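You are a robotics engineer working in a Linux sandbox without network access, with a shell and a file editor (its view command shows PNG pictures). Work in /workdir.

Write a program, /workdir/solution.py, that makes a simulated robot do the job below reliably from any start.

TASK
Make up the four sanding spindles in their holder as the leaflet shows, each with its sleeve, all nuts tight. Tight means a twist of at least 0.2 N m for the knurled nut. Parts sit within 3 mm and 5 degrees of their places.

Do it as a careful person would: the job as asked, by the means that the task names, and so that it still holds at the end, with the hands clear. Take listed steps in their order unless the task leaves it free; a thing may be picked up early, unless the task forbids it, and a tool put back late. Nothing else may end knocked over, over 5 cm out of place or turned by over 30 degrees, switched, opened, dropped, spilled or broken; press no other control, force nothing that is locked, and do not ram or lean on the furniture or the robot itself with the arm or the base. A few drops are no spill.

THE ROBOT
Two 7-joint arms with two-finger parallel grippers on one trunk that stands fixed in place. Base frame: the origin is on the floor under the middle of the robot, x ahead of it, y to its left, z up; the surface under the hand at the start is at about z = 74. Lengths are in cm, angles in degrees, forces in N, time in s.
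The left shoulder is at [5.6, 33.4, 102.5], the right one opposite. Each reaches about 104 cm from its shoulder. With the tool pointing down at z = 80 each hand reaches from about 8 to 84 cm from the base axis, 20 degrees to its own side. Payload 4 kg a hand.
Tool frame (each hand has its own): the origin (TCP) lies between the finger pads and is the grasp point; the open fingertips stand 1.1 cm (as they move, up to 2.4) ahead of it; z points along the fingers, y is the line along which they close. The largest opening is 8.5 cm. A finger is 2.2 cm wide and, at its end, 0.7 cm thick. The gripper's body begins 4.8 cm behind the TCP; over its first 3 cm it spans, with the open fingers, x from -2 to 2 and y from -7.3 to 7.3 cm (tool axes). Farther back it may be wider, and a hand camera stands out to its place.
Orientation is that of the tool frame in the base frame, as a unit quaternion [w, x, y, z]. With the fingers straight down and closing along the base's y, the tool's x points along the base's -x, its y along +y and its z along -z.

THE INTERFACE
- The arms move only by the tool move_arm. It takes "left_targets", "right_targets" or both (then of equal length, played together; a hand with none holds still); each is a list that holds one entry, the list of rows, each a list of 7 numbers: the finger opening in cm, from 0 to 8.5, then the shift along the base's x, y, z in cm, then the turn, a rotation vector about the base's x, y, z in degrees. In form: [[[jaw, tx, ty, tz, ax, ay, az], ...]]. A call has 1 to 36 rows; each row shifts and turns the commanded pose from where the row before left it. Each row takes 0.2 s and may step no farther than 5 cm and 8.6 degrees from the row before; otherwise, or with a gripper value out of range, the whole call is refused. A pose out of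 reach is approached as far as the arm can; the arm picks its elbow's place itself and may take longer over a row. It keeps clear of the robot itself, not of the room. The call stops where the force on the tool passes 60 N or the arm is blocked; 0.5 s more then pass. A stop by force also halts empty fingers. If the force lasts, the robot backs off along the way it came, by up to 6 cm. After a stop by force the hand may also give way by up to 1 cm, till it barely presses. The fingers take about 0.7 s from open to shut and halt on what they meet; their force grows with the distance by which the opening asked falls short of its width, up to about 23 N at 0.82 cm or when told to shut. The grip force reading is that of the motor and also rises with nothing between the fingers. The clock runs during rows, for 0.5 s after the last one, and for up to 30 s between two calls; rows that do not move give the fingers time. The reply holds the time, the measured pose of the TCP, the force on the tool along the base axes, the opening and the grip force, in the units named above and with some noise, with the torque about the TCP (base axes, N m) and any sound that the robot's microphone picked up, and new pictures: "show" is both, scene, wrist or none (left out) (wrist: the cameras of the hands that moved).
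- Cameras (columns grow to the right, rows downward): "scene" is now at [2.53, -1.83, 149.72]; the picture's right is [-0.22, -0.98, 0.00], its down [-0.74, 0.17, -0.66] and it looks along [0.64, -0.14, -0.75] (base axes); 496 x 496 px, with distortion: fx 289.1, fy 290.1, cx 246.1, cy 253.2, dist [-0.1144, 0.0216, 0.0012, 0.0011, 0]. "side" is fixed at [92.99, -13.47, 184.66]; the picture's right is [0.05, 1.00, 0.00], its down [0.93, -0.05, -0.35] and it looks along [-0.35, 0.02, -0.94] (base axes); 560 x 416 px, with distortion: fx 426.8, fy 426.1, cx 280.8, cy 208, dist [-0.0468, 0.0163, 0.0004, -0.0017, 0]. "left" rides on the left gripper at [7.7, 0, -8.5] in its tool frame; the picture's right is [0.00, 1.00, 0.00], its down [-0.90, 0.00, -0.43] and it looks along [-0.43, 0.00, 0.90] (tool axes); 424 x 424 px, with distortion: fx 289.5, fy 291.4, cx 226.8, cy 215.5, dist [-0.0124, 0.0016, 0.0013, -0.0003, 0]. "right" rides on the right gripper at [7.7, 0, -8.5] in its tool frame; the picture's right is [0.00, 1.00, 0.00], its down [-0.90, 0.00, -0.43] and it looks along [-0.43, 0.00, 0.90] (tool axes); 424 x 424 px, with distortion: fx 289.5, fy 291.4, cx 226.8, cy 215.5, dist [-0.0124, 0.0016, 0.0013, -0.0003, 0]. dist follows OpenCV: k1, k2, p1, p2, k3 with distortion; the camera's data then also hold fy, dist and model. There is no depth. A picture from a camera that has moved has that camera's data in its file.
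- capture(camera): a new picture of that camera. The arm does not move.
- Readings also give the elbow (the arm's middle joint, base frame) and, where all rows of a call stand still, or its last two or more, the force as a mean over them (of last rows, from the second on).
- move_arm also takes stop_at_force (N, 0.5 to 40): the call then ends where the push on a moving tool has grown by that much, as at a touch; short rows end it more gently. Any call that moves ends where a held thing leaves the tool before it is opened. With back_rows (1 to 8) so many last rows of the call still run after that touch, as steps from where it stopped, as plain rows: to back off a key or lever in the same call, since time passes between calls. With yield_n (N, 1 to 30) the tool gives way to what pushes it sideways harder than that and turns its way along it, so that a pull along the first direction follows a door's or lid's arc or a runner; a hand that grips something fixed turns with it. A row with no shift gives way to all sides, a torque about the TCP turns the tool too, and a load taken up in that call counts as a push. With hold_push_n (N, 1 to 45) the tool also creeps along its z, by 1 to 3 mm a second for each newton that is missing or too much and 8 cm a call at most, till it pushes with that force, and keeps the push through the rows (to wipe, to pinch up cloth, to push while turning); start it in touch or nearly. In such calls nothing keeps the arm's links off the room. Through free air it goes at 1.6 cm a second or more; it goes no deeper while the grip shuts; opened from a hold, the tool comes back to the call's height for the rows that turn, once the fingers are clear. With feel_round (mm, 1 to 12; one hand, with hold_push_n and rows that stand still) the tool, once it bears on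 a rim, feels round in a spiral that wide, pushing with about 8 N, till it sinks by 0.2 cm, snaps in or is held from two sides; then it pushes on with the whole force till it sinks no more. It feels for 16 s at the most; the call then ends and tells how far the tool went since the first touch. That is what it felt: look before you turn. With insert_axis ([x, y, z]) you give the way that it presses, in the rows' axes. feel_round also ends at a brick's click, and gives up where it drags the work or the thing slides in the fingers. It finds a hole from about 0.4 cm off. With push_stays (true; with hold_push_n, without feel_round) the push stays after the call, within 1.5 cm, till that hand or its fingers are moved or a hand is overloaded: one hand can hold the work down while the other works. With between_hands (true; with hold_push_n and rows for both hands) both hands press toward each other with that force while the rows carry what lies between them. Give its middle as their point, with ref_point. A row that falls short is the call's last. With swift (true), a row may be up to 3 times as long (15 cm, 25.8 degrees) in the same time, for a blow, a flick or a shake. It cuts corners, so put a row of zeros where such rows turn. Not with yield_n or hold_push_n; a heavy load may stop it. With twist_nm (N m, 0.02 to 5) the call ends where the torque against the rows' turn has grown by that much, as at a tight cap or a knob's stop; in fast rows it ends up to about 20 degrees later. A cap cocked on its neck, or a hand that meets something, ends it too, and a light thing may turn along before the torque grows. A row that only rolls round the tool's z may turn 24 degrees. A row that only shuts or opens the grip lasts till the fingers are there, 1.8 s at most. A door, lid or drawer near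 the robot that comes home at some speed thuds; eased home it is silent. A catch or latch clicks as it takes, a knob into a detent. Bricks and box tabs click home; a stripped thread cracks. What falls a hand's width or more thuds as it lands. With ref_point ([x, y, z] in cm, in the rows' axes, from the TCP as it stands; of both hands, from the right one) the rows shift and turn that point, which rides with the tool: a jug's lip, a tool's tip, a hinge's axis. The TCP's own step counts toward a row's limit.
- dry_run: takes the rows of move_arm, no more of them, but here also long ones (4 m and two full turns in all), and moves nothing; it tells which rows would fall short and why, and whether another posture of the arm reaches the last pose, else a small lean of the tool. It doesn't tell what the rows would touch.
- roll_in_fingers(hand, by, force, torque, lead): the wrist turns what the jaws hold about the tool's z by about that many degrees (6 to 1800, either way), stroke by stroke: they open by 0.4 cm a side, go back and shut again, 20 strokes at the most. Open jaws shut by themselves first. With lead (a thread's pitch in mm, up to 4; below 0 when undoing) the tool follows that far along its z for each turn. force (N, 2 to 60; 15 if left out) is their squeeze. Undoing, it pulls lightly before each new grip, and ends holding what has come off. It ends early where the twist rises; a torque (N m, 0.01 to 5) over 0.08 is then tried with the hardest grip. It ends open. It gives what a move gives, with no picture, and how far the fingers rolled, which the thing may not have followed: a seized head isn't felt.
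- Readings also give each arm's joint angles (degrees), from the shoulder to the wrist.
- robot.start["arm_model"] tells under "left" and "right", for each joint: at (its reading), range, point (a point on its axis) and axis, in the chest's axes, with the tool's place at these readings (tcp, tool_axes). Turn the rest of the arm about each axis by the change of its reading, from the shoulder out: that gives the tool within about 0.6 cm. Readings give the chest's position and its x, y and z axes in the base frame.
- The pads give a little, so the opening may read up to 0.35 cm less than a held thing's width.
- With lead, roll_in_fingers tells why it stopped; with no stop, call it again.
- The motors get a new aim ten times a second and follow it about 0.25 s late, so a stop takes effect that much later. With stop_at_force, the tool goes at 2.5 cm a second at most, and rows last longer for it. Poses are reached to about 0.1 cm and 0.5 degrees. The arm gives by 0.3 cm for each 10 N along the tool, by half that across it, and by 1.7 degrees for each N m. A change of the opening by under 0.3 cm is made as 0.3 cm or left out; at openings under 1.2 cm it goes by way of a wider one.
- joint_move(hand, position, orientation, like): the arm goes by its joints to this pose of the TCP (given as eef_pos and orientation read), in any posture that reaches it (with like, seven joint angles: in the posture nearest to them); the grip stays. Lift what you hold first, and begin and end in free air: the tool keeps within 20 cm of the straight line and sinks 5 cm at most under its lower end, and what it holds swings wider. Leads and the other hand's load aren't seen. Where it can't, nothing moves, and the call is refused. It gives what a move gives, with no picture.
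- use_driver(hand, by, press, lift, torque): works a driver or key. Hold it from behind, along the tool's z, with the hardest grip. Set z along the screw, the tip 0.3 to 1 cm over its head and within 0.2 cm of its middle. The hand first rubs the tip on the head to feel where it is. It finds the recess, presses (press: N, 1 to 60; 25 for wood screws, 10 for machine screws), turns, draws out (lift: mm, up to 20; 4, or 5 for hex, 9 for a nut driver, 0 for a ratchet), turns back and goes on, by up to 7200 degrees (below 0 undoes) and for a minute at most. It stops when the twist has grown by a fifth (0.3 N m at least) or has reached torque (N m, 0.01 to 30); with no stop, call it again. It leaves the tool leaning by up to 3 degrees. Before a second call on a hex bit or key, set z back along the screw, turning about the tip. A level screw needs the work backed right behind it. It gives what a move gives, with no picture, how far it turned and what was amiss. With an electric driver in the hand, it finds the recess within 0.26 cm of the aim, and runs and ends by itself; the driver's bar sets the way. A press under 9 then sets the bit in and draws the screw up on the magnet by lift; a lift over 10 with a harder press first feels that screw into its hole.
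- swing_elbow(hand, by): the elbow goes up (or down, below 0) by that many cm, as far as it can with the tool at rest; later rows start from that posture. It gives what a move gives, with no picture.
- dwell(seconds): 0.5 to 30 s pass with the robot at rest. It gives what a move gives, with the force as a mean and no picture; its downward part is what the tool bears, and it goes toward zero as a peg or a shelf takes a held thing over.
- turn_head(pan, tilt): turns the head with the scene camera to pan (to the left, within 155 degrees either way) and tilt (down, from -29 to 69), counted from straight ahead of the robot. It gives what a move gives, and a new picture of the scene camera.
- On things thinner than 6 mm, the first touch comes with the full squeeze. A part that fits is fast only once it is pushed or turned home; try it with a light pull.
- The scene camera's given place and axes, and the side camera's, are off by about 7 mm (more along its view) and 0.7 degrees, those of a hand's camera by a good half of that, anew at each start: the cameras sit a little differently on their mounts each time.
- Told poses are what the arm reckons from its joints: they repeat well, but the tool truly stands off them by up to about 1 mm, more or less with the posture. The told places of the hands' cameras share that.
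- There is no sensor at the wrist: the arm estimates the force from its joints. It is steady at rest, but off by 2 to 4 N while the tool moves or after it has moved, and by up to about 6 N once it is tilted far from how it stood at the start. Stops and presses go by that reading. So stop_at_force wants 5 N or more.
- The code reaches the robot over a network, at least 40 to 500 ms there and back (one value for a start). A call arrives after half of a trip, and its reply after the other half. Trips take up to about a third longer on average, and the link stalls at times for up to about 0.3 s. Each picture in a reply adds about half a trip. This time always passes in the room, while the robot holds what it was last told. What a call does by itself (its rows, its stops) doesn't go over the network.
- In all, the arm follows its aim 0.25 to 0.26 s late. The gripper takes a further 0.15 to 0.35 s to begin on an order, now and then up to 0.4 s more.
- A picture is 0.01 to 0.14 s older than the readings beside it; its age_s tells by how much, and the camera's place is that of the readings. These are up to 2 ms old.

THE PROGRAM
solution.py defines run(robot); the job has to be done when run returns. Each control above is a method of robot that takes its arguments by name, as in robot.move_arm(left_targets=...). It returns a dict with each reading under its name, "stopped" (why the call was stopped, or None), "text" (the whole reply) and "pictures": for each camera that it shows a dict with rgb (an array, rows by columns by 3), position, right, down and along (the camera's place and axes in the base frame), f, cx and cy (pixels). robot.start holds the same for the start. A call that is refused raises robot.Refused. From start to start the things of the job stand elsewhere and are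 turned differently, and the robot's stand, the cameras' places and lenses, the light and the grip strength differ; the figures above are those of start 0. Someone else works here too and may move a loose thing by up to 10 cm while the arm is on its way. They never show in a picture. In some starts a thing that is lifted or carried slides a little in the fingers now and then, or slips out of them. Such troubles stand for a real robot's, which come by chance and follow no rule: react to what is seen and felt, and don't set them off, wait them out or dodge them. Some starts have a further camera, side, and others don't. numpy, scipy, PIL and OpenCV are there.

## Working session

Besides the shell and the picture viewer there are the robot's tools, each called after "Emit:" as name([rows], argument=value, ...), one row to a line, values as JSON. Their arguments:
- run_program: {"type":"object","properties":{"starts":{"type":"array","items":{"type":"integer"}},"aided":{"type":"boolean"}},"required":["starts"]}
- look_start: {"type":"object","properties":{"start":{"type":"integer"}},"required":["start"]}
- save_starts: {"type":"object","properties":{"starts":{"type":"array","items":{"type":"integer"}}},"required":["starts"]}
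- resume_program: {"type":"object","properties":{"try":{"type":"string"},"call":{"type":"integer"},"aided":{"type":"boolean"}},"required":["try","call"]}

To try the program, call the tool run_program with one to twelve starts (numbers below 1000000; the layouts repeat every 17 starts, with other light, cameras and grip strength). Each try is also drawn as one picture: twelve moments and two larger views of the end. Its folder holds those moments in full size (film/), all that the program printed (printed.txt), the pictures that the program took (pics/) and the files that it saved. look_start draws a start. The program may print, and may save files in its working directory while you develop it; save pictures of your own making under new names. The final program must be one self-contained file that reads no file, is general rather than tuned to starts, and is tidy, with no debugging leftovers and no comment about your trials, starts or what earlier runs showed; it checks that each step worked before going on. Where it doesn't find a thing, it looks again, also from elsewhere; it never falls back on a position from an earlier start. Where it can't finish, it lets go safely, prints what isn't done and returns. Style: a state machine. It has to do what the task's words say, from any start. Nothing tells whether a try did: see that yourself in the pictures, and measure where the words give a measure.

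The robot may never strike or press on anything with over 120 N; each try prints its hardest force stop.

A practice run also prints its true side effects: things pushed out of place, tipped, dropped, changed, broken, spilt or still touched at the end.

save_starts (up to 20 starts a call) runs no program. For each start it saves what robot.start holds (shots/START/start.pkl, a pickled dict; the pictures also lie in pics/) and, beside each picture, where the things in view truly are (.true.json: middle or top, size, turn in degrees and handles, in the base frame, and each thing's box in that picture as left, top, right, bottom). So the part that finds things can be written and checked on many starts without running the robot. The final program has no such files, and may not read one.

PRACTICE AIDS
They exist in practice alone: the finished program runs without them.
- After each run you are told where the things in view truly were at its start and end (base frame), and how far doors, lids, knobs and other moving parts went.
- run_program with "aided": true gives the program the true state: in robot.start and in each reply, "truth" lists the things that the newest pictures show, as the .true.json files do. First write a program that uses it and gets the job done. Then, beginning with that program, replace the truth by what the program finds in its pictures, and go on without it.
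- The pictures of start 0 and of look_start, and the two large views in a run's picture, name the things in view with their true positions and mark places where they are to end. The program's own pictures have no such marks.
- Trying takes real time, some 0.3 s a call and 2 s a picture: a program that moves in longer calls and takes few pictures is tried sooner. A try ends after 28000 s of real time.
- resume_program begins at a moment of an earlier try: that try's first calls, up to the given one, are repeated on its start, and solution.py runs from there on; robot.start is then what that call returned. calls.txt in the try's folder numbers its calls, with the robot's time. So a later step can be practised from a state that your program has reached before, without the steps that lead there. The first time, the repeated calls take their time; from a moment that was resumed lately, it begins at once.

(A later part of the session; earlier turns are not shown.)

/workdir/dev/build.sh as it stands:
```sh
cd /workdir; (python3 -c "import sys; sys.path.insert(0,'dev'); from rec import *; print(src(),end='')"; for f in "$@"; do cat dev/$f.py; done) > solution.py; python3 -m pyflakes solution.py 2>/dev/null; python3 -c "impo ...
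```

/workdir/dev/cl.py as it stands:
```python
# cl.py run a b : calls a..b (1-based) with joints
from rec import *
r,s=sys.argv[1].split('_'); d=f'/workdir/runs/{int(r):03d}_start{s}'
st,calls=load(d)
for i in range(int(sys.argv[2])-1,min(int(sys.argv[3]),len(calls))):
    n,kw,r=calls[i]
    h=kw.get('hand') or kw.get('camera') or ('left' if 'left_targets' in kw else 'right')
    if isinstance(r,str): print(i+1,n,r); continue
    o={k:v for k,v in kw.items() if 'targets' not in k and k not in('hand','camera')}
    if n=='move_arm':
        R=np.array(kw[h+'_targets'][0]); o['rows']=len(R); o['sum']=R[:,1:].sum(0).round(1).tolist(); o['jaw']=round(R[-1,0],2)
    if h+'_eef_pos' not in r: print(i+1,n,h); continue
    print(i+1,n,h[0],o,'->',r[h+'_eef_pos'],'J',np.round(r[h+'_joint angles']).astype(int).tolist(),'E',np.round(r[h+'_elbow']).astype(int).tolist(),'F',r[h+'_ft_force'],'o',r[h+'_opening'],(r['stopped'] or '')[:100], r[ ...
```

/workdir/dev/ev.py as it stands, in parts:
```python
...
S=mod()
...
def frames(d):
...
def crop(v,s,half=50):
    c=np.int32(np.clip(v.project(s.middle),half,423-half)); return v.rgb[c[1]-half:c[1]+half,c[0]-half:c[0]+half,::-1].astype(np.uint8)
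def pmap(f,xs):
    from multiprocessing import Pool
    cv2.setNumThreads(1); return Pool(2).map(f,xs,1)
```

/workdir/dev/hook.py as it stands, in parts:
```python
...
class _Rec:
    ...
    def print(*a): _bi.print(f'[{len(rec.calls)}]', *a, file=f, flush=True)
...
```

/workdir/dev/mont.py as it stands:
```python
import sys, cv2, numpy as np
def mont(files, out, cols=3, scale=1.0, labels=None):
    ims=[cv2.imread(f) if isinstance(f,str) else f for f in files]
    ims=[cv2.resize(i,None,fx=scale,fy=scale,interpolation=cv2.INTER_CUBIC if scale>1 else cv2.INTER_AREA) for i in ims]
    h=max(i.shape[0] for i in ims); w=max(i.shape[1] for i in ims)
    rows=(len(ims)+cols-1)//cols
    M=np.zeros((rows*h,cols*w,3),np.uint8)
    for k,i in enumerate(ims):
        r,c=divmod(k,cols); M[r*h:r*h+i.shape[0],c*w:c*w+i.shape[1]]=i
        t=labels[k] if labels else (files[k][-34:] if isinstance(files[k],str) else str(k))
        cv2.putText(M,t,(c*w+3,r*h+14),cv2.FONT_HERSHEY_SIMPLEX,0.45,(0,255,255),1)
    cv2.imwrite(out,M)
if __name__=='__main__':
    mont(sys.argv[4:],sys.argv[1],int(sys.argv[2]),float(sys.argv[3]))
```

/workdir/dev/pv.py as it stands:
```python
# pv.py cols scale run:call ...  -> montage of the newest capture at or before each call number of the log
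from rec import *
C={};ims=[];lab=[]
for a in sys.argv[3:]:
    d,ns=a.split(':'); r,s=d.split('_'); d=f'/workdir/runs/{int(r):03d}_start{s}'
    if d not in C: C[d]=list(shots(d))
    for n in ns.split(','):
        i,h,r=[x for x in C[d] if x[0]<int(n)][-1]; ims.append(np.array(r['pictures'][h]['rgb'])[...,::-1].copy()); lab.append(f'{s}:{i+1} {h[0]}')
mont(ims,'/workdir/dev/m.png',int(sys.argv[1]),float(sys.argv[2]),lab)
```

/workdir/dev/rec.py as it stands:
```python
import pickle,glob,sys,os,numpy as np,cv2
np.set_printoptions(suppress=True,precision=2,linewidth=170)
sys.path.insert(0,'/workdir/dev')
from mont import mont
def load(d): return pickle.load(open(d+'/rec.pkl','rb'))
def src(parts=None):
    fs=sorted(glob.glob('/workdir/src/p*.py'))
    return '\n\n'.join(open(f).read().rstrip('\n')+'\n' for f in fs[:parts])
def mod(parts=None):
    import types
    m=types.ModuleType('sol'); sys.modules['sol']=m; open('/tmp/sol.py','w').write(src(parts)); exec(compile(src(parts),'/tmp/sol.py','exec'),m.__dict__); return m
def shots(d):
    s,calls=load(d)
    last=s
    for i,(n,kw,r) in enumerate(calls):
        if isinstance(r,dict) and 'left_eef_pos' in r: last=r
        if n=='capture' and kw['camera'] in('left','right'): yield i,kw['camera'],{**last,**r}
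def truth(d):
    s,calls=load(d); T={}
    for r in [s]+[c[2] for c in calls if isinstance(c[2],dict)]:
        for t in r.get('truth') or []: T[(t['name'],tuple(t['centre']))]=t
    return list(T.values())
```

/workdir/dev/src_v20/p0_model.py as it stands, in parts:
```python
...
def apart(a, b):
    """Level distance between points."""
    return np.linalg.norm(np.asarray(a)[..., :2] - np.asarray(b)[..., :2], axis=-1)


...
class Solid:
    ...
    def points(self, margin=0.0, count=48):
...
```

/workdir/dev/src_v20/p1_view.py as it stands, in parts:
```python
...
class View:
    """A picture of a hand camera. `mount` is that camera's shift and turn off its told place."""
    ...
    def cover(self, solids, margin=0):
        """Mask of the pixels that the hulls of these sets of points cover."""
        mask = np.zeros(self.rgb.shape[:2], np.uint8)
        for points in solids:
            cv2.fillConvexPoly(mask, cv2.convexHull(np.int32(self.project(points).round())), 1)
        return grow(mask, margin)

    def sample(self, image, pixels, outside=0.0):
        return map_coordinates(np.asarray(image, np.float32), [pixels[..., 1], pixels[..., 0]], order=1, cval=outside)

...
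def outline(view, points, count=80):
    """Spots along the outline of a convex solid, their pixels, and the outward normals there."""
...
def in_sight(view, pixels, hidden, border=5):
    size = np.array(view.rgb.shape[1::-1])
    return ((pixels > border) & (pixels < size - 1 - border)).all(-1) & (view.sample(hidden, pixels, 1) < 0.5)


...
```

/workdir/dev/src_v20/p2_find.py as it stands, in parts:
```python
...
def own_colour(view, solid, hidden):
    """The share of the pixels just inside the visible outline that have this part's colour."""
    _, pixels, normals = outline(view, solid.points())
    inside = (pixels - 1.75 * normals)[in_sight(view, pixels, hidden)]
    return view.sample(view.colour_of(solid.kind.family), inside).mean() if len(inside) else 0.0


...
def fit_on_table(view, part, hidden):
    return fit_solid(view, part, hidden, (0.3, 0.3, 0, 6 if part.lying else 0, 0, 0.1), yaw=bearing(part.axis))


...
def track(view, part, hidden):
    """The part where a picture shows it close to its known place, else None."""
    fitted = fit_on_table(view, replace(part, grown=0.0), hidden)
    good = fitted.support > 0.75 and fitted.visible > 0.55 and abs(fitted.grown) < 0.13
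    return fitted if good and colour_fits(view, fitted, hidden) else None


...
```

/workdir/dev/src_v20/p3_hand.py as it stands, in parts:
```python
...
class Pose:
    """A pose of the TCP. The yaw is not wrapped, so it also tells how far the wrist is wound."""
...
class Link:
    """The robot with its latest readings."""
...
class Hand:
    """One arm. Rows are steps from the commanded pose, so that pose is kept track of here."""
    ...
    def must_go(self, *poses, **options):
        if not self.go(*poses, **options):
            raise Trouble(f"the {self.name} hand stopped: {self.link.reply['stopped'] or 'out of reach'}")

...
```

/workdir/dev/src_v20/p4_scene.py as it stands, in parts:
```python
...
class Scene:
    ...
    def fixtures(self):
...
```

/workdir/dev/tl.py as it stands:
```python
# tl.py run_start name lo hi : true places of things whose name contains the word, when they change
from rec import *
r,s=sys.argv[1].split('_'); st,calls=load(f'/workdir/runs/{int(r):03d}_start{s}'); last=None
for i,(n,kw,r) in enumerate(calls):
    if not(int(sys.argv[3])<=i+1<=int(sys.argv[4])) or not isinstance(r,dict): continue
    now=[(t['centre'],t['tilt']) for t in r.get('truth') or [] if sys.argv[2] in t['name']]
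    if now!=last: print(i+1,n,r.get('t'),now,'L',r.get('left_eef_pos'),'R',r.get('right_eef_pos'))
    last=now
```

```bash
cd /workdir; cat > dev/tq2.py <<'E'
from rec import *
for a in sys.argv[1:]:
    d,n0=a.split(':'); r,s=d.split('_'); st,calls=load(f'/workdir/runs/{int(r):03d}_start{s}'); i=int(n0)-1
    key=next(k for k in calls[i][1] if k.endswith('_targets')); h=key[:-8]; p=calls[i][2][h+'_eef_pos']
    def ny(c):
        y=[t['yaw'] for t in c[2].get('truth') or [] if 'nut' in t['name'] and np.hypot(t['centre'][0]-p[0],t['centre'][1]-p[1])<1]
        return int(y[0]) if y else None
    print(a,[(c[2]['text'].split('fingers rolled: ')[1].split()[0:3:2],ny(c),c[2][h+'_eef_pos']) for c in calls[i-12:i] if c[0]=='roll_in_fingers'])
    cs=calls[i-1:i+21]
    print('  M',' '.join(f"{100*c[2][h+'_moment'][2]:4.0f}" for c in cs)); print('  o',' '.join(f"{100*(c[2][h+'_opening']-2.6):4.0f}" for c in cs)); print('  n',' '.join(f"{ny(c):4d}" for c in cs))
    print('  g',' '.join(f"{c[2][h+'_grip_force']:4.0f}" for c in cs))
E
python3 dev/tq2.py 20_35:625 20_49:485 20_49:535 20_43:593 20_46:577 20_47:498 20_36:582
```

```text
20_35:625 [(['720.0', '5'], -177, [67.73, -7.02, 85.6]), (['720.0', '5'], -176, [67.74, -7.0, 85.37]), (['720.0', '5'], -165, [67.7, -6.96, 85.27]), (['2.0', '2'], -171, [67.71, -6.95, 85.29]), (['2.0', '2'], -175, [67.72, -6.97, 85.3])]
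  M    0   -5    4   -1   -9   -1   -8   19    1   11   -3   15   15    7   20   23    7   12   25   31   16    1
  o   10   -2   -2   -2   -2   -2   -2   -2   -2   -2   -2   -2   -2   -2   -2   -2    2    2    2    2   10   10
  n -175  135  132  129  126  123  120  117  114  111  108  105  102   99   97   94   91   89   87   86   85   85
  g   23   22   23   23   23   23   23   22   23   23   22   23   23   23   23   23   23   23   23   23   23   23
20_49:485 [(['720.0', '5'], 106, [57.85, 2.99, 85.62]), (['720.0', '5'], 106, [57.85, 3.06, 85.32]), (['720.0', '5'], 106, [57.82, 3.02, 85.11]), (['11.0', '2'], 91, [57.81, 2.97, 85.12]), (['1.0', '2'], 91, [57.82, 2.99, 85.13])]
  M  -11   12   19    9   17    1   -4    6    4   14   14   23   16    9   12    1    6  -17   -2   10    8   16
  o    0    4    9    9    9    9    9    9    4    0    0    4    9    9    9    9    9    9    4    0    0    4
  n   91   91   91   91   91   91   91   91   91   91   91   91   91   91   91   91   91   91   91   91   91   91
  g   23   23   23   23   23   23   22   23   23   23   23   23   23   23   23   22   23   23   23   23   23   23
20_49:535 [(['720.0', '5'], 114, [57.81, -3.87, 85.92]), (['720.0', '5'], 111, [57.79, -3.91, 85.67]), (['683.0', '6'], 102, [57.74, -3.95, 85.55]), (['1.0', '2'], 101, [57.7, -3.9, 85.55])]
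  M   -9   13   18   -5    4    1   -3    8   12    9   18   14    8    8  -11   -6   -9    1    4   15   10   10
  o    9    9    9    9    9    4    4    0    4    4    9    9    9    9    9    9    4    4    0    4    9    9
  n  101   94   94   94   94   93   93   93   93   92   92   92   91   91   91   91   91   91   91   90   90   90
  g   23   23   23   23   23   23   23   23   23   23   22   22   23   23   23   23   23   23   23   22   23   23
20_43:593 [(['720.0', '5'], 172, [57.82, -31.9, 85.78]), (['720.0', '6'], 166, [57.86, -31.98, 85.51]), (['720.0', '6'], 166, [57.89, -31.94, 85.38]), (['2.0', '2'], 159, [57.87, -31.94, 85.4]), (['1.0', '2'], 158, [57.87, -31.91, 85.4])]
  M  -14   21   20   17    2   14    1    0    4   -3   13   20   17   20   19   11   12    4   -4    5  -12   14
  o    8    4    4    8    8    8    8    8    8    4    0    0    4    8    8    8    8    8    8    8    4    0
  n  158  146  145  145  145  145  144  144  144  144  144  144  144  143  143  143  143  143  143  143  143  143
  g   32   33   32   32   31   32   32   31   32   32   32   32   31   31   32   32   32   32   32   32   32   32
20_46:577 [(['720.0', '5'], -14, [62.81, -23.94, 85.77]), (['720.0', '6'], -14, [62.87, -24.0, 85.64]), (['720.0', '6'], -14, [62.87, -23.89, 85.5]), (['2.0', '2'], -30, [62.9, -23.88, 85.51]), (['2.0', '2'], -34, [62.9, -23.86, 85.51])]
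  M   -5   -5  -10   13   18   24   28   20   18   17    1   14   16    0   27   21   29   25    3   23    6   -3
  o    9    9    2   -1   -1    2    9    9    9    9    9    9    9    2   -1    2    2    9    9    9    9    9
  n  -34  -37  -37  -37  -37  -37  -38  -38  -38  -38  -39  -39  -39  -39  -39  -39  -39  -40  -40  -40  -40  -41
  g   22   21   22   22   22   22   21   22   22   22   22   22   22   22   22   21   21   22   21   21   22   22
20_47:498 [(['720.0', '5'], -89, [52.86, -2.01, 85.66]), (['720.0', '5'], -87, [52.86, -1.98, 85.53]), (['720.0', '5'], -76, [52.86, -2.02, 85.35]), (['2.0', '2'], -80, [52.85, -2.01, 85.36]), (['1.0', '2'], -81, [52.86, -1.99, 85.37])]
  M   10   11   11   30   31   43   19   14   10   14   19   12   11   19   29   23   25   21   26   15   16    8
  o    9    3    3    0    3    9    9    9    9    9    9    3    3    0    3    9    9    9    9    9    9    3
  n  -81 -100 -100 -100 -100 -100 -100 -100 -100 -100 -100 -100 -100 -100 -100 -100 -100 -100 -100 -100 -100 -100
  g   22   22   21   22   22   22   22   22   22   22   22   22   22   22   22   22   22   22   22   22   22   22
20_36:582 [(['720.0', '5'], 167, [52.77, -13.98, 85.88]), (['720.0', '6'], 165, [52.77, -14.06, 85.67]), (['720.0', '6'], 165, [52.77, -13.84, 85.54]), (['2.0', '2'], 159, [52.77, -13.85, 85.57]), (['1.0', '2'], 156, [52.79, -13.84, 85.59])]
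  M    7   23   44   62   49   55   55   28   31   28   24   22   39   24   45   44   32   42   37   23   18    4
  o    9    0    5    5    9    9    9    9    9    9    5    5    0    5    5    9    9    9    9    9    9    5
  n  156  134  133  133  132  132  131  131  131  131  131  131  130  130  130  129  129  128  128  128  128  128
  g   42   43   42   43   43   43   43   43   42   43   42   43   43   42   43   42   42   43   43   43   44   43
```

```bash
cd /workdir; sed -n '/===== medium sleeve/,/===== large sleeve/p' runs/020_start46/log.txt | cut -c1-150 | head -24; python3 dev/tl.py 20_46 'medium s' 200 250 | cut -c1-150;  sed -n '/===== large sleeve/,/===== small wa/p' runs/020_start43/log.txt | cut -c1-150 | head -9; python3 dev/tl.py 20_43 'large s' 265 285 | cut -c1-150; python3 dev/cl.py 20_35 453 459 | cut -c1-230; python3 dev/pv.py 4 0.9 20_46:220,224,230,235,240,244 20_43:275,280
```

```text
[216] t363 next_step ===== medium sleeve on the medium spindle
[216] t363 choose right [ 72.7  -44.63  73.96] w165 l0 c0.0
[220] medium sleeve on the medium spindle: the part is not as it was seen
[222] t372 recover right [ 72.63 -44.73  91.01] F[-0.8, 1.0, 1.1]
[222] t372 choose right [ 79.5  -39.96  73.96] w175 l20 c3.5
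[224] medium sleeve on the medium spindle: the part is not as it was seen
[225] t375 recover right [ 79.29 -40.    91.02] F[-0.3, 1.9, -0.6]
[225] t375 choose right [ 79.29 -40.    91.02] F[-0.3, 1.9, -0.6]
[227] t376 search right [ 79.53 -39.93  95.8 ] F[-0.4, 0.9, 0.6]
[227] t376 choose right [ 79.53 -39.93  95.8 ] F[-0.4, 0.9, 0.6]
[230] t382 search right [ 79.51 -39.97  95.88] F[1.6, 1.2, 2.1]
[230] t382 choose right [ 79.51 -39.94  73.96] w125 l20 c4.7
[235] medium sleeve on the medium spindle: the part is not as it was seen
[236] t394 recover right [ 79.42 -40.03  90.99] F[-0.8, -0.4, 0.0]
[236] t394 choose right [ 79.42 -40.03  90.99] F[-0.8, -0.4, 0.0]
[238] t396 search right [ 79.45 -39.98  95.9 ] F[-0.2, 0.1, 0.5]
[238] t396 choose right [ 79.45 -39.98  95.9 ] F[-0.2, 0.1, 0.5]
[241] t402 search right [ 79.5  -39.98  96.  ] F[1.8, 0.6, 1.9]
[241] t402 choose right [ 79.52 -39.94  73.96] w175 l20 c5.5
[244] medium sleeve on the medium spindle: the part is not as it was seen
[245] t408 recover right [ 79.4  -39.97  90.9 ] F[0.3, 0.8, 0.4]
[245] t408 choose right [ 79.4  -39.97  90.9 ] F[0.3, 0.8, 0.4]
[247] t410 search right [ 79.47 -39.88  95.97] F[-0.2, 0.5, -0.3]
[247] t410 choose right [ 79.47 -39.88  95.97] F[-0.2, 0.5, -0.3]
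200 capture None [([72.7, -44.6, 76.5], 0)] L None R None
219 move_arm 368.9 [([79.5, -40.0, 76.5], 0)] L [37.94, 25.1, 102.07] R [72.64, -44.67, 83.61]
220 capture None [([79.5, -39.9, 76.5], 0)] L None R None
[271] t454 next_step ===== large sleeve on the large spindle
[271] t454 choose right [ 50.8  -41.59  73.97] w175 l0 c2.6
[275] t461 approach right [ 50.88 -41.62  83.25] F[0.8, -0.2, -0.8]
[280] large sleeve on the large spindle: the part does not sit in the fingers as it should
[281] t470 recover right [ 50.82 -41.57  91.03] F[0.1, -0.8, -2.8] foot 12.75
[287]    let go at 0.01 F[1.1, -0.7, -1.1]
[289] t485 set_down right [ 43.04 -33.99  91.02] F[0.5, -1.6, -2.4]
[289] t485 choose right [ 43.01 -34.09  73.97] w165 l0 c0.0
[293] t488 approach right [ 42.94 -33.98  83.25] F[1.0, -1.6, -1.1]
265 move_arm 440.4 [([50.8, -41.6, 76.5], 0)] L [37.98, 25.06, 101.96] R [57.81, -31.98, 88.69]
279 move_arm 467.8 [([50.8, -41.5, 76.5], 0)] L [37.98, 25.06, 101.96] R [50.86, -41.55, 78.28]
281 move_arm 470.5 [([50.8, -41.6, 89.2], 0)] L [37.98, 25.05, 101.96] R [50.82, -41.57, 91.03]
282 move_arm 472.1 [([42.9, -34.0, 89.2], 0)] L [37.98, 25.05, 101.96] R [42.93, -33.94, 91.0]
284 move_arm 474.6 [([42.9, -34.1, 79.5], 0)] L [37.98, 25.06, 101.96] R [42.96, -34.07, 81.32]
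285 move_arm 476.2 [([42.9, -34.0, 77.5], 0)] L [37.98, 25.05, 101.96] R [42.98, -34.03, 79.33]
453 capture left
454 move_arm l {'rows': 1, 'sum': [-0.1, 0.1, 0.0, 0.0, 0.0, -0.0], 'jaw': np.float64(4.0)} -> [39.04, -27.11, 79.32] J [55, 59, -14, 60, 14, 52, -3] E [27, 4, 124] F [0.6, -0.6, -0.2] o 4.03  
455 move_arm l {'stop_at_force': 9.0, 'rows': 5, 'sum': [0.0, 0.0, -2.4, 0.0, 0.0, 0.0], 'jaw': np.float64(4.0)} -> [39.05, -27.16, 76.86] J [55, 61, -14, 61, 15, 50, -3] E [28, 3, 123] F [-0.7, 1.1, -0.5] o 4.03  
456 move_arm l {'stop_at_force': 6.0, 'rows': 16, 'sum': [0.0, 0.0, -1.2, 0.0, 0.0, 0.0], 'jaw': np.float64(4.0)} -> [39.03, -27.14, 76.43] J [55, 61, -14, 61, 15, 49, -3] E [28, 3, 123] F [-0.9, 0.8, 0.5] o 4.03 stopped in row 12
457 move_arm l {'stop_at_force': 6.0, 'rows': 11, 'sum': [0.0, 0.0, -0.8, 0.0, 0.0, 0.0], 'jaw': np.float64(4.0)} -> [39.02, -27.14, 76.43] J [55, 61, -14, 61, 15, 49, -3] E [28, 3, 123] F [-0.7, 0.6, 0.4] o 4.03 stopped in row 7 
458 move_arm l {'rows': 1, 'sum': [0.2, 0.0, 0.1, -0.1, 0.0, -0.0], 'jaw': np.float64(4.0)} -> [39.23, -27.1, 76.55] J [54, 61, -14, 61, 15, 50, -3] E [28, 3, 123] F [-0.4, -0.3, -1.3] o 4.03  
459 move_arm l {'rows': 1, 'sum': [0.0, 0.0, 0.0, 0.0, 0.0, 0.0], 'jaw': np.float64(0.0)} -> [39.26, -27.21, 76.88] J [55, 61, -14, 61, 15, 50, -3] E [28, 3, 123] F [-0.4, 0.4, 3.1] o 0.0  
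```

View /workdir/dev/m.png

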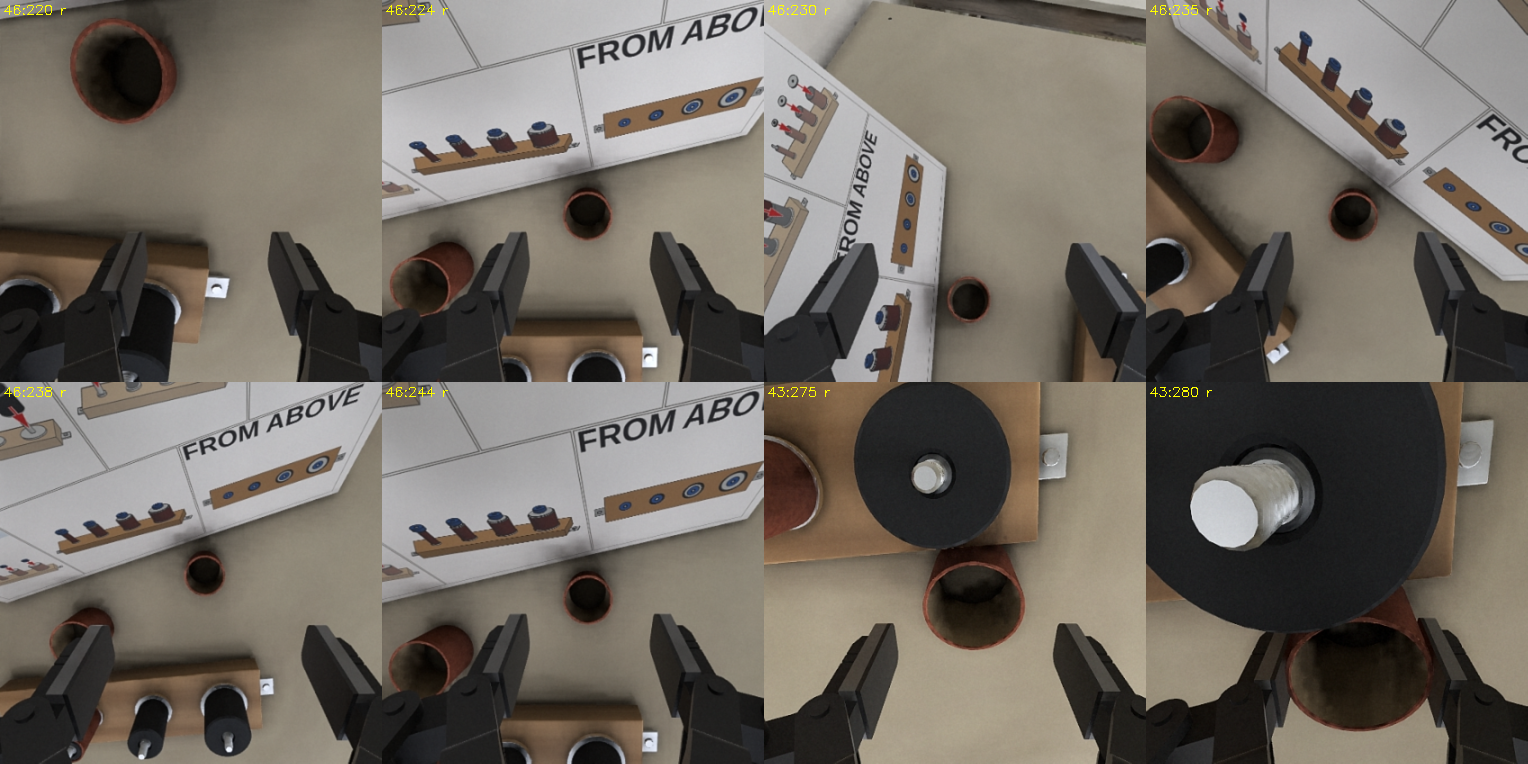

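```bash
cd /workdir; cat dev/v10.py; echo ------; cat dev/ly.py; echo -----; cat dev/exp1.py; cat dev/mont.py
```

```text
# on-spindle check, slides and loose detection on recorded pictures
from ev import *
def work(d):
    P=[];miss=[];out=[];n=0
    for v,sc in frames(d):
        F=S.flanges(sc.holder); k=min(range(4),key=lambda k:S.apart(F[k].foot,v.tcp))
        if v.g<1.5 and S.apart(F[k].foot,v.tcp)<.5 and 88<v.tcp[2]<91.6:
            for kind in [S.SLEEVES[k],S.NUT]+([S.DRUMS[k-1],S.WASHERS[k-1]] if k else []):
                st=S.Step(kind,k); seat=S.Solid(kind,F[k].foot+(st.seat-3.2)*S.UP)
                here=[m.kind.family for m in sc.mounted if S.apart(m.foot,seat.foot)<.6]; order=['drum','sleeve','washer','nut']
                if any(order.index(f)>order.index(kind.family) for f in here) or here.count('nut')>1: continue
                hid=v.fingers|v.cover([m.points(.1) for m in sc.mounted if m.kind.family==kind.family and S.apart(m.foot,seat.foot)>.6])
                p=S.find_on_spindle(v,seat,9.9-st.seat,hid)
                if bool(p)!=(kind.family in here): out.append(f'{d[-7:]} {v.i} {st} wrong {p}'); miss.append((crop(v,seat),f'{v.i} {kind}'))
                elif p: P.append((kind.family,p.foot[2]-seat.foot[2],p.support,S.own_colour(v,p,hid),p.tilt))
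        held=[s for s in v.T if s.where=='held']
        hid=v.fingers|v.cover(sc.fixtures(),1)|v.cover([s.points(.4) for s in held]); got=set()
        for s in S.find_upright(v,sc.table,hid):
            t=min(v.T,key=lambda t:S.apart(t.foot,s.foot),default=None)
            if t and S.apart(t.foot,s.foot)<.7 and t.kind==s.kind: got.add(id(t)); n+=1
            else: out.append(f'{d[-7:]} {v.i} false {s.kind} {s.foot} g{s.grown:.2f} s{s.support:.2f} v{s.visible:.2f}'); miss.append((crop(v,s),f'{v.i} F {s.kind}'))
        for t in v.T:
            if t.where=='loose' and id(t) not in got and t.t['tilt']<3 and S.apart(t.foot,v.tcp)<3 and v.g<1.5:
                ok=S.track(v,t,v.fingers); out.append(f'{d[-7:]} {v.i} missed {t.kind} tracked {bool(ok)}')
                if not ok: miss.append((crop(v,t),f'{v.i} M {t.kind}'))
    return P,miss,out,n
if __name__=='__main__':
    R=pmap(work,sorted(sum((glob.glob('/workdir/runs/'+a) for a in sys.argv[1:]),[]))); P=sum((r[0] for r in R),[]); miss=sum((r[1] for r in R),[])
    print('\n'.join(l for r in R for l in r[2] if 'True' not in l)[:5000]); print('found',sum(r[3] for r in R),'tracked only',sum('True' in l for r in R for l in r[2]))
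    for f in ('drum','sleeve','washer','nut'):
        A=np.array([p[1:] for p in P if p[0]==f])
        if len(A): print(f,len(A),'dz',np.percentile(A[:,0],[0,50,100]),'sup',np.percentile(A[:,1],[0,50]),'col',np.percentile(A[:,2],[0,50]),'tilt',A[:,3].max())
    os.system('rm -f /workdir/dev/m.png')
    if miss: mont([m[0] for m in miss[:40]],'/workdir/dev/m.png',8,1.6,[m[1] for m in miss[:40]])
------
# ly.py run lo hi [kindfilter] : fallen parts found vs truth
from ev import *
def one(d):
  out=[];ims=[];lab=[];n=0
  for v,sc in frames(d):
    if not int(sys.argv[2])<v.i<int(sys.argv[3]): continue
    held=[s for s in v.T if s.where=='held']
    hid=v.fingers|v.cover(sc.fixtures(),1)|v.cover([s.points(1.5) for s in held]); up=S.find_upright(v,sc.table,hid); hid2=hid|v.cover([p.points() for p in up if p.support>.9],2)
    fall=[s for s in v.T if s.t['tilt']>20 and (s.kind is S.NUT or s.t['tilt']<160) and s.where=='loose']
    ks={s.kind for s in fall}|{S.NUT}; F=[p for k in ks if k.family!='washer' for p in S.find_fallen(v,k,sc.table,hid2)]
    A=S.distinct(F+up); F=[p for p in A if not p.upright]
    for p in F+[q for q in A if q.kind is S.NUT and q.upright]:
        m=[s for s in v.T if s.kind==p.kind and S.apart(s.middle,p.middle)<.8 and abs(s.t['tilt']-p.tilt)<15]
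        if not m: out.append(f'{v.i} FALSE {p.kind} {p.middle} {p.axis} s{p.support:.2f} v{p.visible:.2f}'); ims.append(cv2.resize(crop(v,p,40),None,fx=2,fy=2)); lab.append(f'F{v.i}')
        elif not p.upright: n+=1; out.append(f'{v.i} ok {p.kind} {p.middle-m[0].middle} t{p.tilt:.0f} y{S.bearing(p.axis):.0f}/{m[0].t["yaw"]} s{p.support:.2f} v{p.visible:.2f}') if len(sys.argv)>4 and p.lying else 0
    for s in fall:
        px=v.project(s.middle)
        if not any(S.apart(s.middle,p.middle)<.8 for p in F) and (px>25).all() and (px<400).all() and not v.fingers[int(px[1]),int(px[0])] and S.apart(s.middle,v.eye)<v.eye[2]-74:
            ims.append(cv2.resize(crop(v,s,40),None,fx=2,fy=2)); lab.append(f'M{v.i} t{s.t["tilt"]}')
  return out+[f'{d[-11:]} found {n} shown {len(ims)}'],ims,lab
R=pmap(one,sorted(glob.glob('/workdir/runs/'+sys.argv[1])))
for r in R: print('\n'.join(r[0]))
ims=sum([r[1] for r in R],[]); lab=sum([r[2] for r in R],[])
if ims: mont(ims[:48],'/workdir/dev/m.png',8,1,lab[:48])
-----

# ---- experiment: tip parts over on purpose, stand them up again, skip the mounting
import random as _rd
_init = Job.__init__
def _i(self, robot):
    _init(self, robot); _rd.seed(int(robot.start['left_eef_pos'][0]*100))
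    self.steps = [s for s in self.steps if s.kind.family != 'washer']; self.steps = self.steps[7:10] + [self.steps[k] for k in (0, 3, 4)]
Job.__init__ = _i
def _align(self):
    st = self.step; st.n = getattr(st, 'n', 0) + 1; hand = self.hand
    if st.n > (2 if st.kind is NUT else 1):
        Job.set_down(self); st.done = True; return State.NEXT_STEP
    for _ in range(50):
        lean, w = _rd.choice([(80, 100), (70, 100), (70, 85), (60, 100), (60, 265), (55, 265), (75, 265)] if st.kind is NUT else [(65, 100), (65, 265), (65, 75), (65, 120), (-52, 100), (-52, 180), (-52, 250), (-52, 140)])
        po = lambda s: Pose(s + (7.5 if lean < 70 else 9.5) * UP, hand.yaw_at(s, w), lean)
        spot = self.scene.free_spot(np.array([_rd.uniform(42, 70), _rd.uniform(-50, 0), 74]), lambda s: can_work(hand, po(s), self.table) and abs(po(s).wrist[1] + 20) < 40 and -55 < s[1] < 5 and s[0] > 42 and self.scene.clearance(po(s), hand_points(OPEN)) > 1.5)
        if spot is not None: break
    if spot is None: Job.set_down(self); st.done = True; return State.NEXT_STEP
    self.travel(po(spot)); hand.must_go(po(spot)); hand.set_jaw(OPEN); st.setbacks = 0
    raise Trouble(f'dropped on purpose at {spot} lean {lean} w {w}')
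Job.align = _align
_ch = Job.choose
def _choose(self):
    L = self.scene.loose
    if any(p.kind is NUT and not p.upright for p in L) and self.step.kind is NUT:
        sc = self.scene; hid = [p for p in L if p.kind is NUT and p.upright]
        for p in hid: p.support -= 5
        r = _ch(self)
        for p in hid: p.support += 5
        return r
    return _ch(self)
Job.choose = _choose
_obs = Scene.observe
def _o(self, view, held=None, sought=None):
    r = _obs(self, view, held, sought)
    if sought: print('   sees', [f'{p.middle} a{p.axis} s{p.support:.2f}' for p in r if p.kind == sought])
    return r
Scene.observe = _o
import sys, cv2, numpy as np
def mont(files, out, cols=3, scale=1.0, labels=None):
    ims=[cv2.imread(f) if isinstance(f,str) else f for f in files]
    ims=[cv2.resize(i,None,fx=scale,fy=scale,interpolation=cv2.INTER_CUBIC if scale>1 else cv2.INTER_AREA) for i in ims]
    h=max(i.shape[0] for i in ims); w=max(i.shape[1] for i in ims)
    rows=(len(ims)+cols-1)//cols
    M=np.zeros((rows*h,cols*w,3),np.uint8)
    for k,i in enumerate(ims):
        r,c=divmod(k,cols); M[r*h:r*h+i.shape[0],c*w:c*w+i.shape[1]]=i
        t=labels[k] if labels else (files[k][-34:] if isinstance(files[k],str) else str(k))
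        cv2.putText(M,t,(c*w+3,r*h+14),cv2.FONT_HERSHEY_SIMPLEX,0.45,(0,255,255),1)
    cv2.imwrite(out,M)
if __name__=='__main__':
    mont(sys.argv[4:],sys.argv[1],int(sys.argv[2]),float(sys.argv[3]))
```

```bash
cd /workdir; cat dev/ev.py; python3 - <<'E'
import sys; sys.path.insert(0,'dev')
from rec import *
for d in sorted(glob.glob('runs/020*'))+sorted(glob.glob('runs/010*')):
    T=truth(d); l=[t for t in T if 'leaflet' in t['name']]
    print(d[-2:], int(d[-2:])%17, l[0] if l else None)
E
```

```text
# offline data: calibrated views with truth
from rec import *
import itertools
S=mod()
def cal(d):
    f=d+'/cal.pkl'
    if not os.path.exists(f):
        M={'left':np.zeros(6),'right':np.zeros(6)}
        vs=[S.View(r['pictures'][h],r[h+'_eef_pos'],r[h+'_opening'],M[h]) for i,h,r in itertools.islice(shots(d),13)]
        H=S.find_holder(vs[:5],74)
        for it in range(2):
            H=S.calibrate([(v,s) for v in vs if (s:=S.sight_flanges(v,H,v.fingers))],H,.04)
            for v in vs: v.place()
        L=S.find_leaflet(vs,74); pickle.dump((H.origin,H.yaw,M,(L.origin,L.yaw)),open(f,'wb'))
    o,y,M,L=pickle.load(open(f,'rb')); return S.Frame(o,y),M,S.Frame(*L)
def kind_of(t):
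    k=[q for f in S.FAMILIES.values() for q in f if q.family in t['name'] and q.size in t['name'] and 'stand' not in t['name']]
    return k[0] if k else None
def frames(d):
    H,M,L=cal(d)
    for i,h,r in shots(d):
        v=S.View(r['pictures'][h],r[h+'_eef_pos'],r[h+'_opening'],M[h]); v.i=i+1; v.g=r[h+'_grip_force']; v.h=h
        sc=S.Scene(H,L); v.T=[]
        for t in r.get('truth') or []:
            k=kind_of(t)
            if not k: continue
            s=S.Solid(k,np.array(t['centre'])-[0,0,k.height/2]); s.t=t; v.T.append(s)
            s.where='held' if v.g>1.5 and np.linalg.norm(s.middle-v.tcp)<4.5 else 'mounted' if min(S.apart(s.foot,f.foot) for f in S.flanges(H))<.6 else 'loose'
            if s.where=='mounted': sc.mounted.append(s)
        yield v,sc
def crop(v,s,half=50):
    c=np.int32(np.clip(v.project(s.middle),half,423-half)); return v.rgb[c[1]-half:c[1]+half,c[0]-half:c[0]+half,::-1].astype(np.uint8)
def pmap(f,xs):
    from multiprocessing import Pool
    cv2.setNumThreads(1); return Pool(2).map(f,xs,1)
34 0 {'name': 'leaflet', 'centre': [91.6, -27.4, 87.3], 'size': [42.0, 19.3, 26.5], 'yaw': -80.0, 'tilt': 0, 'foot_top_z': [74.0, 100.5]}
35 1 {'name': 'leaflet', 'centre': [99.5, -21.6, 87.3], 'size': [42.0, 19.3, 26.5], 'yaw': -106.0, 'tilt': 0, 'foot_top_z': [74.0, 100.5]}
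36 2 {'name': 'leaflet', 'centre': [80.2, -23.9, 87.3], 'size': [42.0, 19.3, 26.5], 'yaw': -96.0, 'tilt': 0, 'foot_top_z': [74.0, 100.5]}
37 3 {'name': 'leaflet', 'centre': [84.8, -26.2, 87.3], 'size': [42.0, 19.3, 26.5], 'yaw': -93.0, 'tilt': 0, 'foot_top_z': [74.0, 100.5]}
38 4 {'name': 'leaflet', 'centre': [87.3, -24.5, 87.3], 'size': [42.0, 19.3, 26.5], 'yaw': -98.0, 'tilt': 0, 'foot_top_z': [74.0, 100.5]}
42 8 {'name': 'leaflet', 'centre': [93.8, -29.6, 87.3], 'size': [42.0, 19.3, 26.5], 'yaw': -94.0, 'tilt': 0, 'foot_top_z': [74.0, 100.5]}
43 9 {'name': 'leaflet', 'centre': [84.7, -27.5, 87.3], 'size': [42.0, 19.3, 26.5], 'yaw': -90.0, 'tilt': 0, 'foot_top_z': [74.0, 100.5]}
46 12 {'name': 'leaflet', 'centre': [91.7, -33.4, 87.3], 'size': [42.0, 19.3, 26.5], 'yaw': -77.0, 'tilt': 0, 'foot_top_z': [74.0, 100.5]}
47 13 {'name': 'leaflet', 'centre': [86.1, -14.3, 87.3], 'size': [42.0, 19.3, 26.5], 'yaw': -82.0, 'tilt': 0, 'foot_top_z': [74.0, 100.5]}
48 14 {'name': 'leaflet', 'centre': [85.3, -10.5, 87.3], 'size': [42.0, 19.3, 26.5], 'yaw': -92.0, 'tilt': 0, 'foot_top_z': [74.0, 100.5]}
49 15 {'name': 'leaflet', 'centre': [90.6, -13.7, 87.3], 'size': [42.0, 19.3, 26.5], 'yaw': -108.0, 'tilt': 0, 'foot_top_z': [74.0, 100.5]}
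50 16 {'name': 'leaflet', 'centre': [92.2, -22.5, 87.3], 'size': [42.0, 19.3, 26.5], 'yaw': -103.0, 'tilt': 0, 'foot_top_z': [74.0, 100.5]}
17 0 {'name': 'leaflet', 'centre': [91.6, -27.4, 87.3], 'size': [42.0, 19.3, 26.5], 'yaw': -80.0, 'tilt': 0, 'foot_top_z': [74.0, 100.5]}
19 2 {'name': 'leaflet', 'centre': [80.3, -23.9, 87.3], 'size': [42.0, 19.3, 26.5], 'yaw': -96.0, 'tilt': 0, 'foot_top_z': [74.0, 100.5]}
20 3 {'name': 'leaflet', 'centre': [84.9, -26.2, 87.3], 'size': [42.0, 19.3, 26.5], 'yaw': -93.0, 'tilt': 0, 'foot_top_z': [74.0, 100.5]}
21 4 {'name': 'leaflet', 'centre': [87.3, -24.5, 87.3], 'size': [42.0, 19.3, 26.5], 'yaw': -98.0, 'tilt': 0, 'foot_top_z': [74.0, 100.5]}
22 5 {'name': 'leaflet', 'centre': [92.9, -17.4, 87.3], 'size': [42.0, 19.3, 26.5], 'yaw': -80.0, 'tilt': 0, 'foot_top_z': [74.0, 100.5]}
23 6 {'name': 'leaflet', 'centre': [93.8, -6.1, 87.3], 'size': [42.0, 19.3, 26.5], 'yaw': -102.0, 'tilt': 0, 'foot_top_z': [74.0, 100.5]}
24 7 {'name': 'leaflet', 'centre': [93.7, -20.1, 87.3], 'size': [42.0, 19.3, 26.5], 'yaw': -98.0, 'tilt': 0, 'foot_top_z': [74.0, 100.5]}
25 8 {'name': 'leaflet', 'centre': [93.8, -29.6, 87.3], 'size': [42.0, 19.3, 26.5], 'yaw': -94.0, 'tilt': 0, 'foot_top_z': [74.0, 100.5]}
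27 10 {'name': 'leaflet', 'centre': [95.5, -28.8, 87.3], 'size': [42.0, 19.3, 26.5], 'yaw': -106.0, 'tilt': 0, 'foot_top_z': [74.0, 100.5]}
28 11 {'name': 'leaflet', 'centre': [92.0, -13.5, 87.3], 'size': [42.0, 19.3, 26.5], 'yaw': -97.0, 'tilt': 0, 'foot_top_z': [74.0, 100.5]}
29 12 {'name': 'leaflet', 'centre': [91.7, -33.4, 87.3], 'size': [42.0, 19.3, 26.5], 'yaw': -77.0, 'tilt': 0, 'foot_top_z': [74.0, 100.5]}
30 13 {'name': 'leaflet', 'centre': [86.1, -14.3, 87.3], 'size': [42.0, 19.3, 26.5], 'yaw': -82.0, 'tilt': 0, 'foot_top_z': [74.0, 100.5]}
```

```bash
cd /workdir; cat > dev/tk.py <<'E'
# track() on true places (should hold) and on emptied places (should not)
from ev import *
def stats(v,t,hid):
    f=S.fit_on_table(v,S.replace(t,foot=t.foot+[.08,-.05,0]),hid)
    _,px,nm=S.outline(v,f.points()); seen=S.in_sight(v,px,hid); out=np.r_[(px+5*nm)[seen],(px+12*nm)[seen]]
    return [f.support,f.visible,f.grown,S.own_colour(v,f,hid),v.sample(v.table|v.wood,out).mean() if seen.any() else 0,S.apart(f.foot,t.foot)]
def work(d):
    R=[];old={}
    for v,sc in frames(d):
        if v.g>1.5: continue
        hid=v.fingers|v.cover(sc.fixtures(),1)
        for t in v.T:
            if t.where!='loose' or 3<t.t['tilt']<177: continue
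            old[(t.kind,round(t.foot[0]),round(t.foot[1]))]=t
            if S.apart(t.foot,v.tcp)<12 and v.tcp[2]<98:
                s=stats(v,t,hid)
                if s[1]>.55 or S.apart(t.foot,v.tcp)<2: R.append((1,d[-7:],v.i,t.kind,s,bool(S.track(v,t,v.fingers) or S.track(v,t,hid)),crop(v,t)))
        for t in old.values():
            if S.apart(t.foot,v.tcp)<12 and v.tcp[2]<98 and all(S.apart(t.foot,u.foot)>1.5 for u in v.T):
                s=stats(v,t,v.fingers)
                if s[1]>.55: R.append((0,d[-7:],v.i,t.kind,s,bool(S.track(v,t,v.fingers) or S.track(v,t,hid)),crop(v,t)))
    return R
if __name__=='__main__':
    R=sum(pmap(work,sorted(sum((glob.glob('/workdir/runs/'+a) for a in sys.argv[1:]),[]))),[])
    print('true',sum(r[0] for r in R),'empty',sum(not r[0] for r in R))
    bad=[r for r in R if r[0]!=r[5]]
    for r in bad[:48]: print(r[0],r[1],r[2],r[3],np.array(r[4]))
    for f in S.FAMILIES:
        E=sorted([r for r in R if not r[0] and r[3].family==f],key=lambda r:-r[4][0]); print('empty',f,len(E),[np.array(r[4][:4]) for r in E[:3]])
    if bad: mont([r[6] for r in bad[:48]],'/workdir/dev/m.png',8,1.7,[f'{r[0]} {r[1][-2:]}:{r[2]}' for r in bad[:48]])
E
time python3 dev/tk.py '020*' '010*'
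```

```text
true 1810 empty 1452
1 start19 151 small washer [ 0.91  1.   -0.14  1.    0.8   0.11]
1 start20 411 nut [1.   0.64 0.05 0.56 1.   0.03]
1 start21 321 nut [1.   0.8  0.01 0.54 0.98 0.19]
1 start21 374 nut [1.   1.   0.01 0.55 1.   0.14]
1 start23 315 nut [ 0.98  0.71 -0.    0.46  0.91  0.03]
1 start23 419 nut [ 1.    0.61 -0.    0.57  0.87  0.04]
1 start30 201 medium sleeve [ 0.11  1.   -0.01  0.16  0.68  0.17]
1 start35 376 small washer [0.14 1.   0.03 0.25 0.8  0.16]
1 start35 386 small washer [ 0.99  1.   -0.04  0.34  0.88  0.08]
1 start35 409 small washer [ 0.99  1.   -0.04  0.32  0.88  0.03]
1 start42 450 nut [ 0.97  1.   -0.    0.58  1.    0.04]
1 start46 147 medium washer [0.35 1.   0.02 0.54 0.67 0.07]
1 start46 224 medium sleeve [1.   1.   0.05 1.   0.03 0.05]
1 start46 227 medium sleeve [1.   1.   0.04 1.   0.   0.06]
1 start46 235 medium sleeve [1.   1.   0.04 1.   0.07 0.04]
1 start46 238 medium sleeve [1.   1.   0.05 1.   0.01 0.06]
1 start46 244 medium sleeve [1.   1.   0.05 1.   0.01 0.06]
1 start46 247 medium sleeve [1.   1.   0.05 1.   0.01 0.02]
1 start46 407 nut [0.97 1.   0.   0.59 0.89 0.02]
1 start48 639 nut [ 1.    1.   -0.01  0.59  1.    0.17]
1 start48 664 nut [ 0.76  1.   -0.08  0.58  0.96  0.47]
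1 start50 439 nut [ 1.    0.6  -0.01  0.49  1.    0.08]
1 start50 520 nut [1.   0.64 0.04 0.58 0.79 0.12]
empty drum 322 [array([0.2 , 1.  , 0.04, 0.  ]), array([0.17, 1.  , 0.03, 0.03]), array([ 0.15,  1.  , -0.02,  0.  ])]
empty sleeve 517 [array([0.19, 1.  , 0.12, 0.  ]), array([ 0.17,  1.  , -0.09,  0.21]), array([0.17, 1.  , 0.01, 0.  ])]
empty washer 477 [array([ 0.85,  1.  , -0.12,  0.  ]), array([ 0.78,  1.  , -0.09,  0.  ]), array([ 0.76,  1.  , -0.11,  0.  ])]
empty nut 136 [array([ 0.14,  1.  , -0.01,  0.  ]), array([0., 1., 0., 0.]), array([0., 1., 0., 0.])]
real	1m31.583s
user	2m52.705s
sys	0m2.675s
```

```bash
cd /workdir; cat > dev/tone.py <<'E'
from ev import *
def work(d):
    o={'left':[],'right':[]}
    for i,h,r in shots(d):
        v=S.View(r['pictures'][h],r[h+'_eef_pos'],r[h+'_opening'],np.zeros(6))
        logs=np.log(cv2.GaussianBlur(v.rgb,(0,0),.8)+4); t=np.dstack([logs[...,0]-logs[...,1],logs[...,2]-logs[...,1],logs.mean(2)])
        o[h].append(np.r_[np.median(t[v.table&~v.fingers],0),i+1])
    s=d[-2:]
    for h,a in o.items():
        a=np.array(a); m=np.median(a[:,:3],0); e=np.hypot(*(a[:,:2]-m[:2]).T)
        s+=f' | {h[0]} {m} p90 {np.percentile(e,90):.3f} light {np.percentile(a[:,2]-m[2],[2,98])} off {[(int(x[3]),round(x[1]-m[1],2)) for x,y in zip(a,e) if y>.06][:5]}'
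    return s
if __name__=='__main__': print('\n'.join(pmap(work,sorted(glob.glob('/workdir/runs/020*')))).replace('np.float64',''))
E
python3 dev/tone.py
```

```text
34 | l [ 0.07 -0.15  4.85] p90 0.010 light [-0.13  0.18] off [] | r [ 0.05 -0.13  4.91] p90 0.009 light [-0.21  0.14] off []
35 | l [ 0.08 -0.17  4.86] p90 0.010 light [-0.16  0.15] off [] | r [ 0.09 -0.14  4.87] p90 0.010 light [-0.18  0.14] off []
36 | l [ 0.1  -0.16  5.01] p90 0.015 light [-0.2   0.12] off [] | r [ 0.06 -0.15  4.8 ] p90 0.006 light [-0.11  0.14] off []
37 | l [ 0.05 -0.17  4.78] p90 0.009 light [-0.2   0.14] off [] | r [ 0.05 -0.13  4.79] p90 0.005 light [-0.18  0.18] off [(170, np.float32(0.13)), (741, np.float32(0.13))]
38 | l [ 0.04 -0.14  4.8 ] p90 0.013 light [-0.13  0.18] off [] | r [ 0.04 -0.12  4.99] p90 0.009 light [-0.16  0.11] off []
42 | l [ 0.06 -0.18  4.77] p90 0.007 light [-0.12  0.19] off [] | r [ 0.08 -0.2   4.77] p90 0.005 light [-0.19  0.13] off []
43 | l [ 0.07 -0.15  4.91] p90 0.015 light [-0.13  0.18] off [] | r [ 0.07 -0.15  4.91] p90 0.011 light [-0.22  0.12] off [(280, np.float32(0.18))]
46 | l [ 0.07 -0.16  4.81] p90 0.013 light [-0.15  0.21] off [] | r [ 0.06 -0.12  4.87] p90 0.009 light [-0.22  0.32] off [(224, np.float32(0.12)), (227, np.float32(0.12)), (235, np.float32(0.12)), (238, np.float32(0.12)), (244, np.float32(0.12))]
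47 | l [ 0.09 -0.17  4.77] p90 0.009 light [-0.17  0.12] off [] | r [ 0.1  -0.17  4.8 ] p90 0.007 light [-0.13  0.1 ] off []
48 | l [ 0.04 -0.16  4.9 ] p90 0.013 light [-0.13  0.11] off [] | r [ 0.1  -0.18  5.02] p90 0.012 light [-0.18  0.15] off []
49 | l [ 0.08 -0.18  4.77] p90 0.009 light [-0.19  0.18] off [] | r [ 0.08 -0.19  4.78] p90 0.009 light [-0.19  0.14] off []
50 | l [ 0.06 -0.17  4.95] p90 0.014 light [-0.15  0.13] off [] | r [ 0.03 -0.14  4.99] p90 0.010 light [-0.19  0.14] off []
```

```bash
cd /workdir; ls runs/020_start35/film | head -20; python3 - <<'E'
import sys; sys.path.insert(0,'dev')
from rec import *
st,calls=load('runs/020_start35')
print({k:(v['range']) for k,v in enumerate(st['arm_model']['right']['joints'])} if 'joints' in st['arm_model']['right'] else st['arm_model']['right'])
E
cat > dev/exp5.py <<'E'

def run(robot):
    link = Link(robot); hand = Hand(link, 'right'); hand.jaw = 4.3
    hand.must_go(Pose(np.array([52., -14, 112]), -180))
    hand.must_go(Pose(np.array([50., -6, 122]), -90, 55))
    r = robot.turn_head(pan=-12, tilt=35); import pickle
    out = [(link.reply, robot.capture(camera='scene'))]
    hand.must_go(Pose(np.array([40., 2, 128]), -90, 70))
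    out.append((link.reply, robot.capture(camera='scene')))
    pickle.dump(out, open('g.pkl', 'wb'))
E
sh dev/build.sh exp5
```

```text
00_0s.png
01_47s.png
02_85s.png
03_145s.png
04_227s.png
05_359s.png
06_499s.png
07_688s.png
08_846s.png
09_1092s.png
10_1277s.png
11_1618s.png
{'at': [5.6, 19.69, -32.81, 77.91, 10.57, 85.55, 142.33], 'range': [[-175.0, 175.0], [-126.0, 126.0], [-175.0, 175.0], [2.0, 145.0], [-175.0, 175.0], [-117.0, 117.0], [-175.0, 175.0]], 'point': [[6.0, -33.0, -12.84], [6.05, -33.54, 0.0], [13.17, -33.48, 19.81], [19.85, -32.28, 39.73], [35.91, -19.07, 38.19], [44.25, -12.6, 37.34], [44.22, -12.61, 20.6]], 'axis': [[0.0, 0.0, 1.0], [-0.0977, 0.9952, 0.0], [-0.3354, -0.0329, -0.9415], [-0.5898, 0.7866, 0.1826], [-0.7886, -0.6097, 0.0797], [-0.6117, 0.7911, -0.0003], [0.0014, 0.0015, 1.0]], 'slides': [False, False, False, False, False, False, False], 'tcp': [44.2, -12.63, 6.39], 'tool_axes': [[-1.0, -0.0008, 0.0014], [-0.0008, 1.0, -0.0015], [-0.0014, -0.0015, -1.0]]}
1577 solution.py
```

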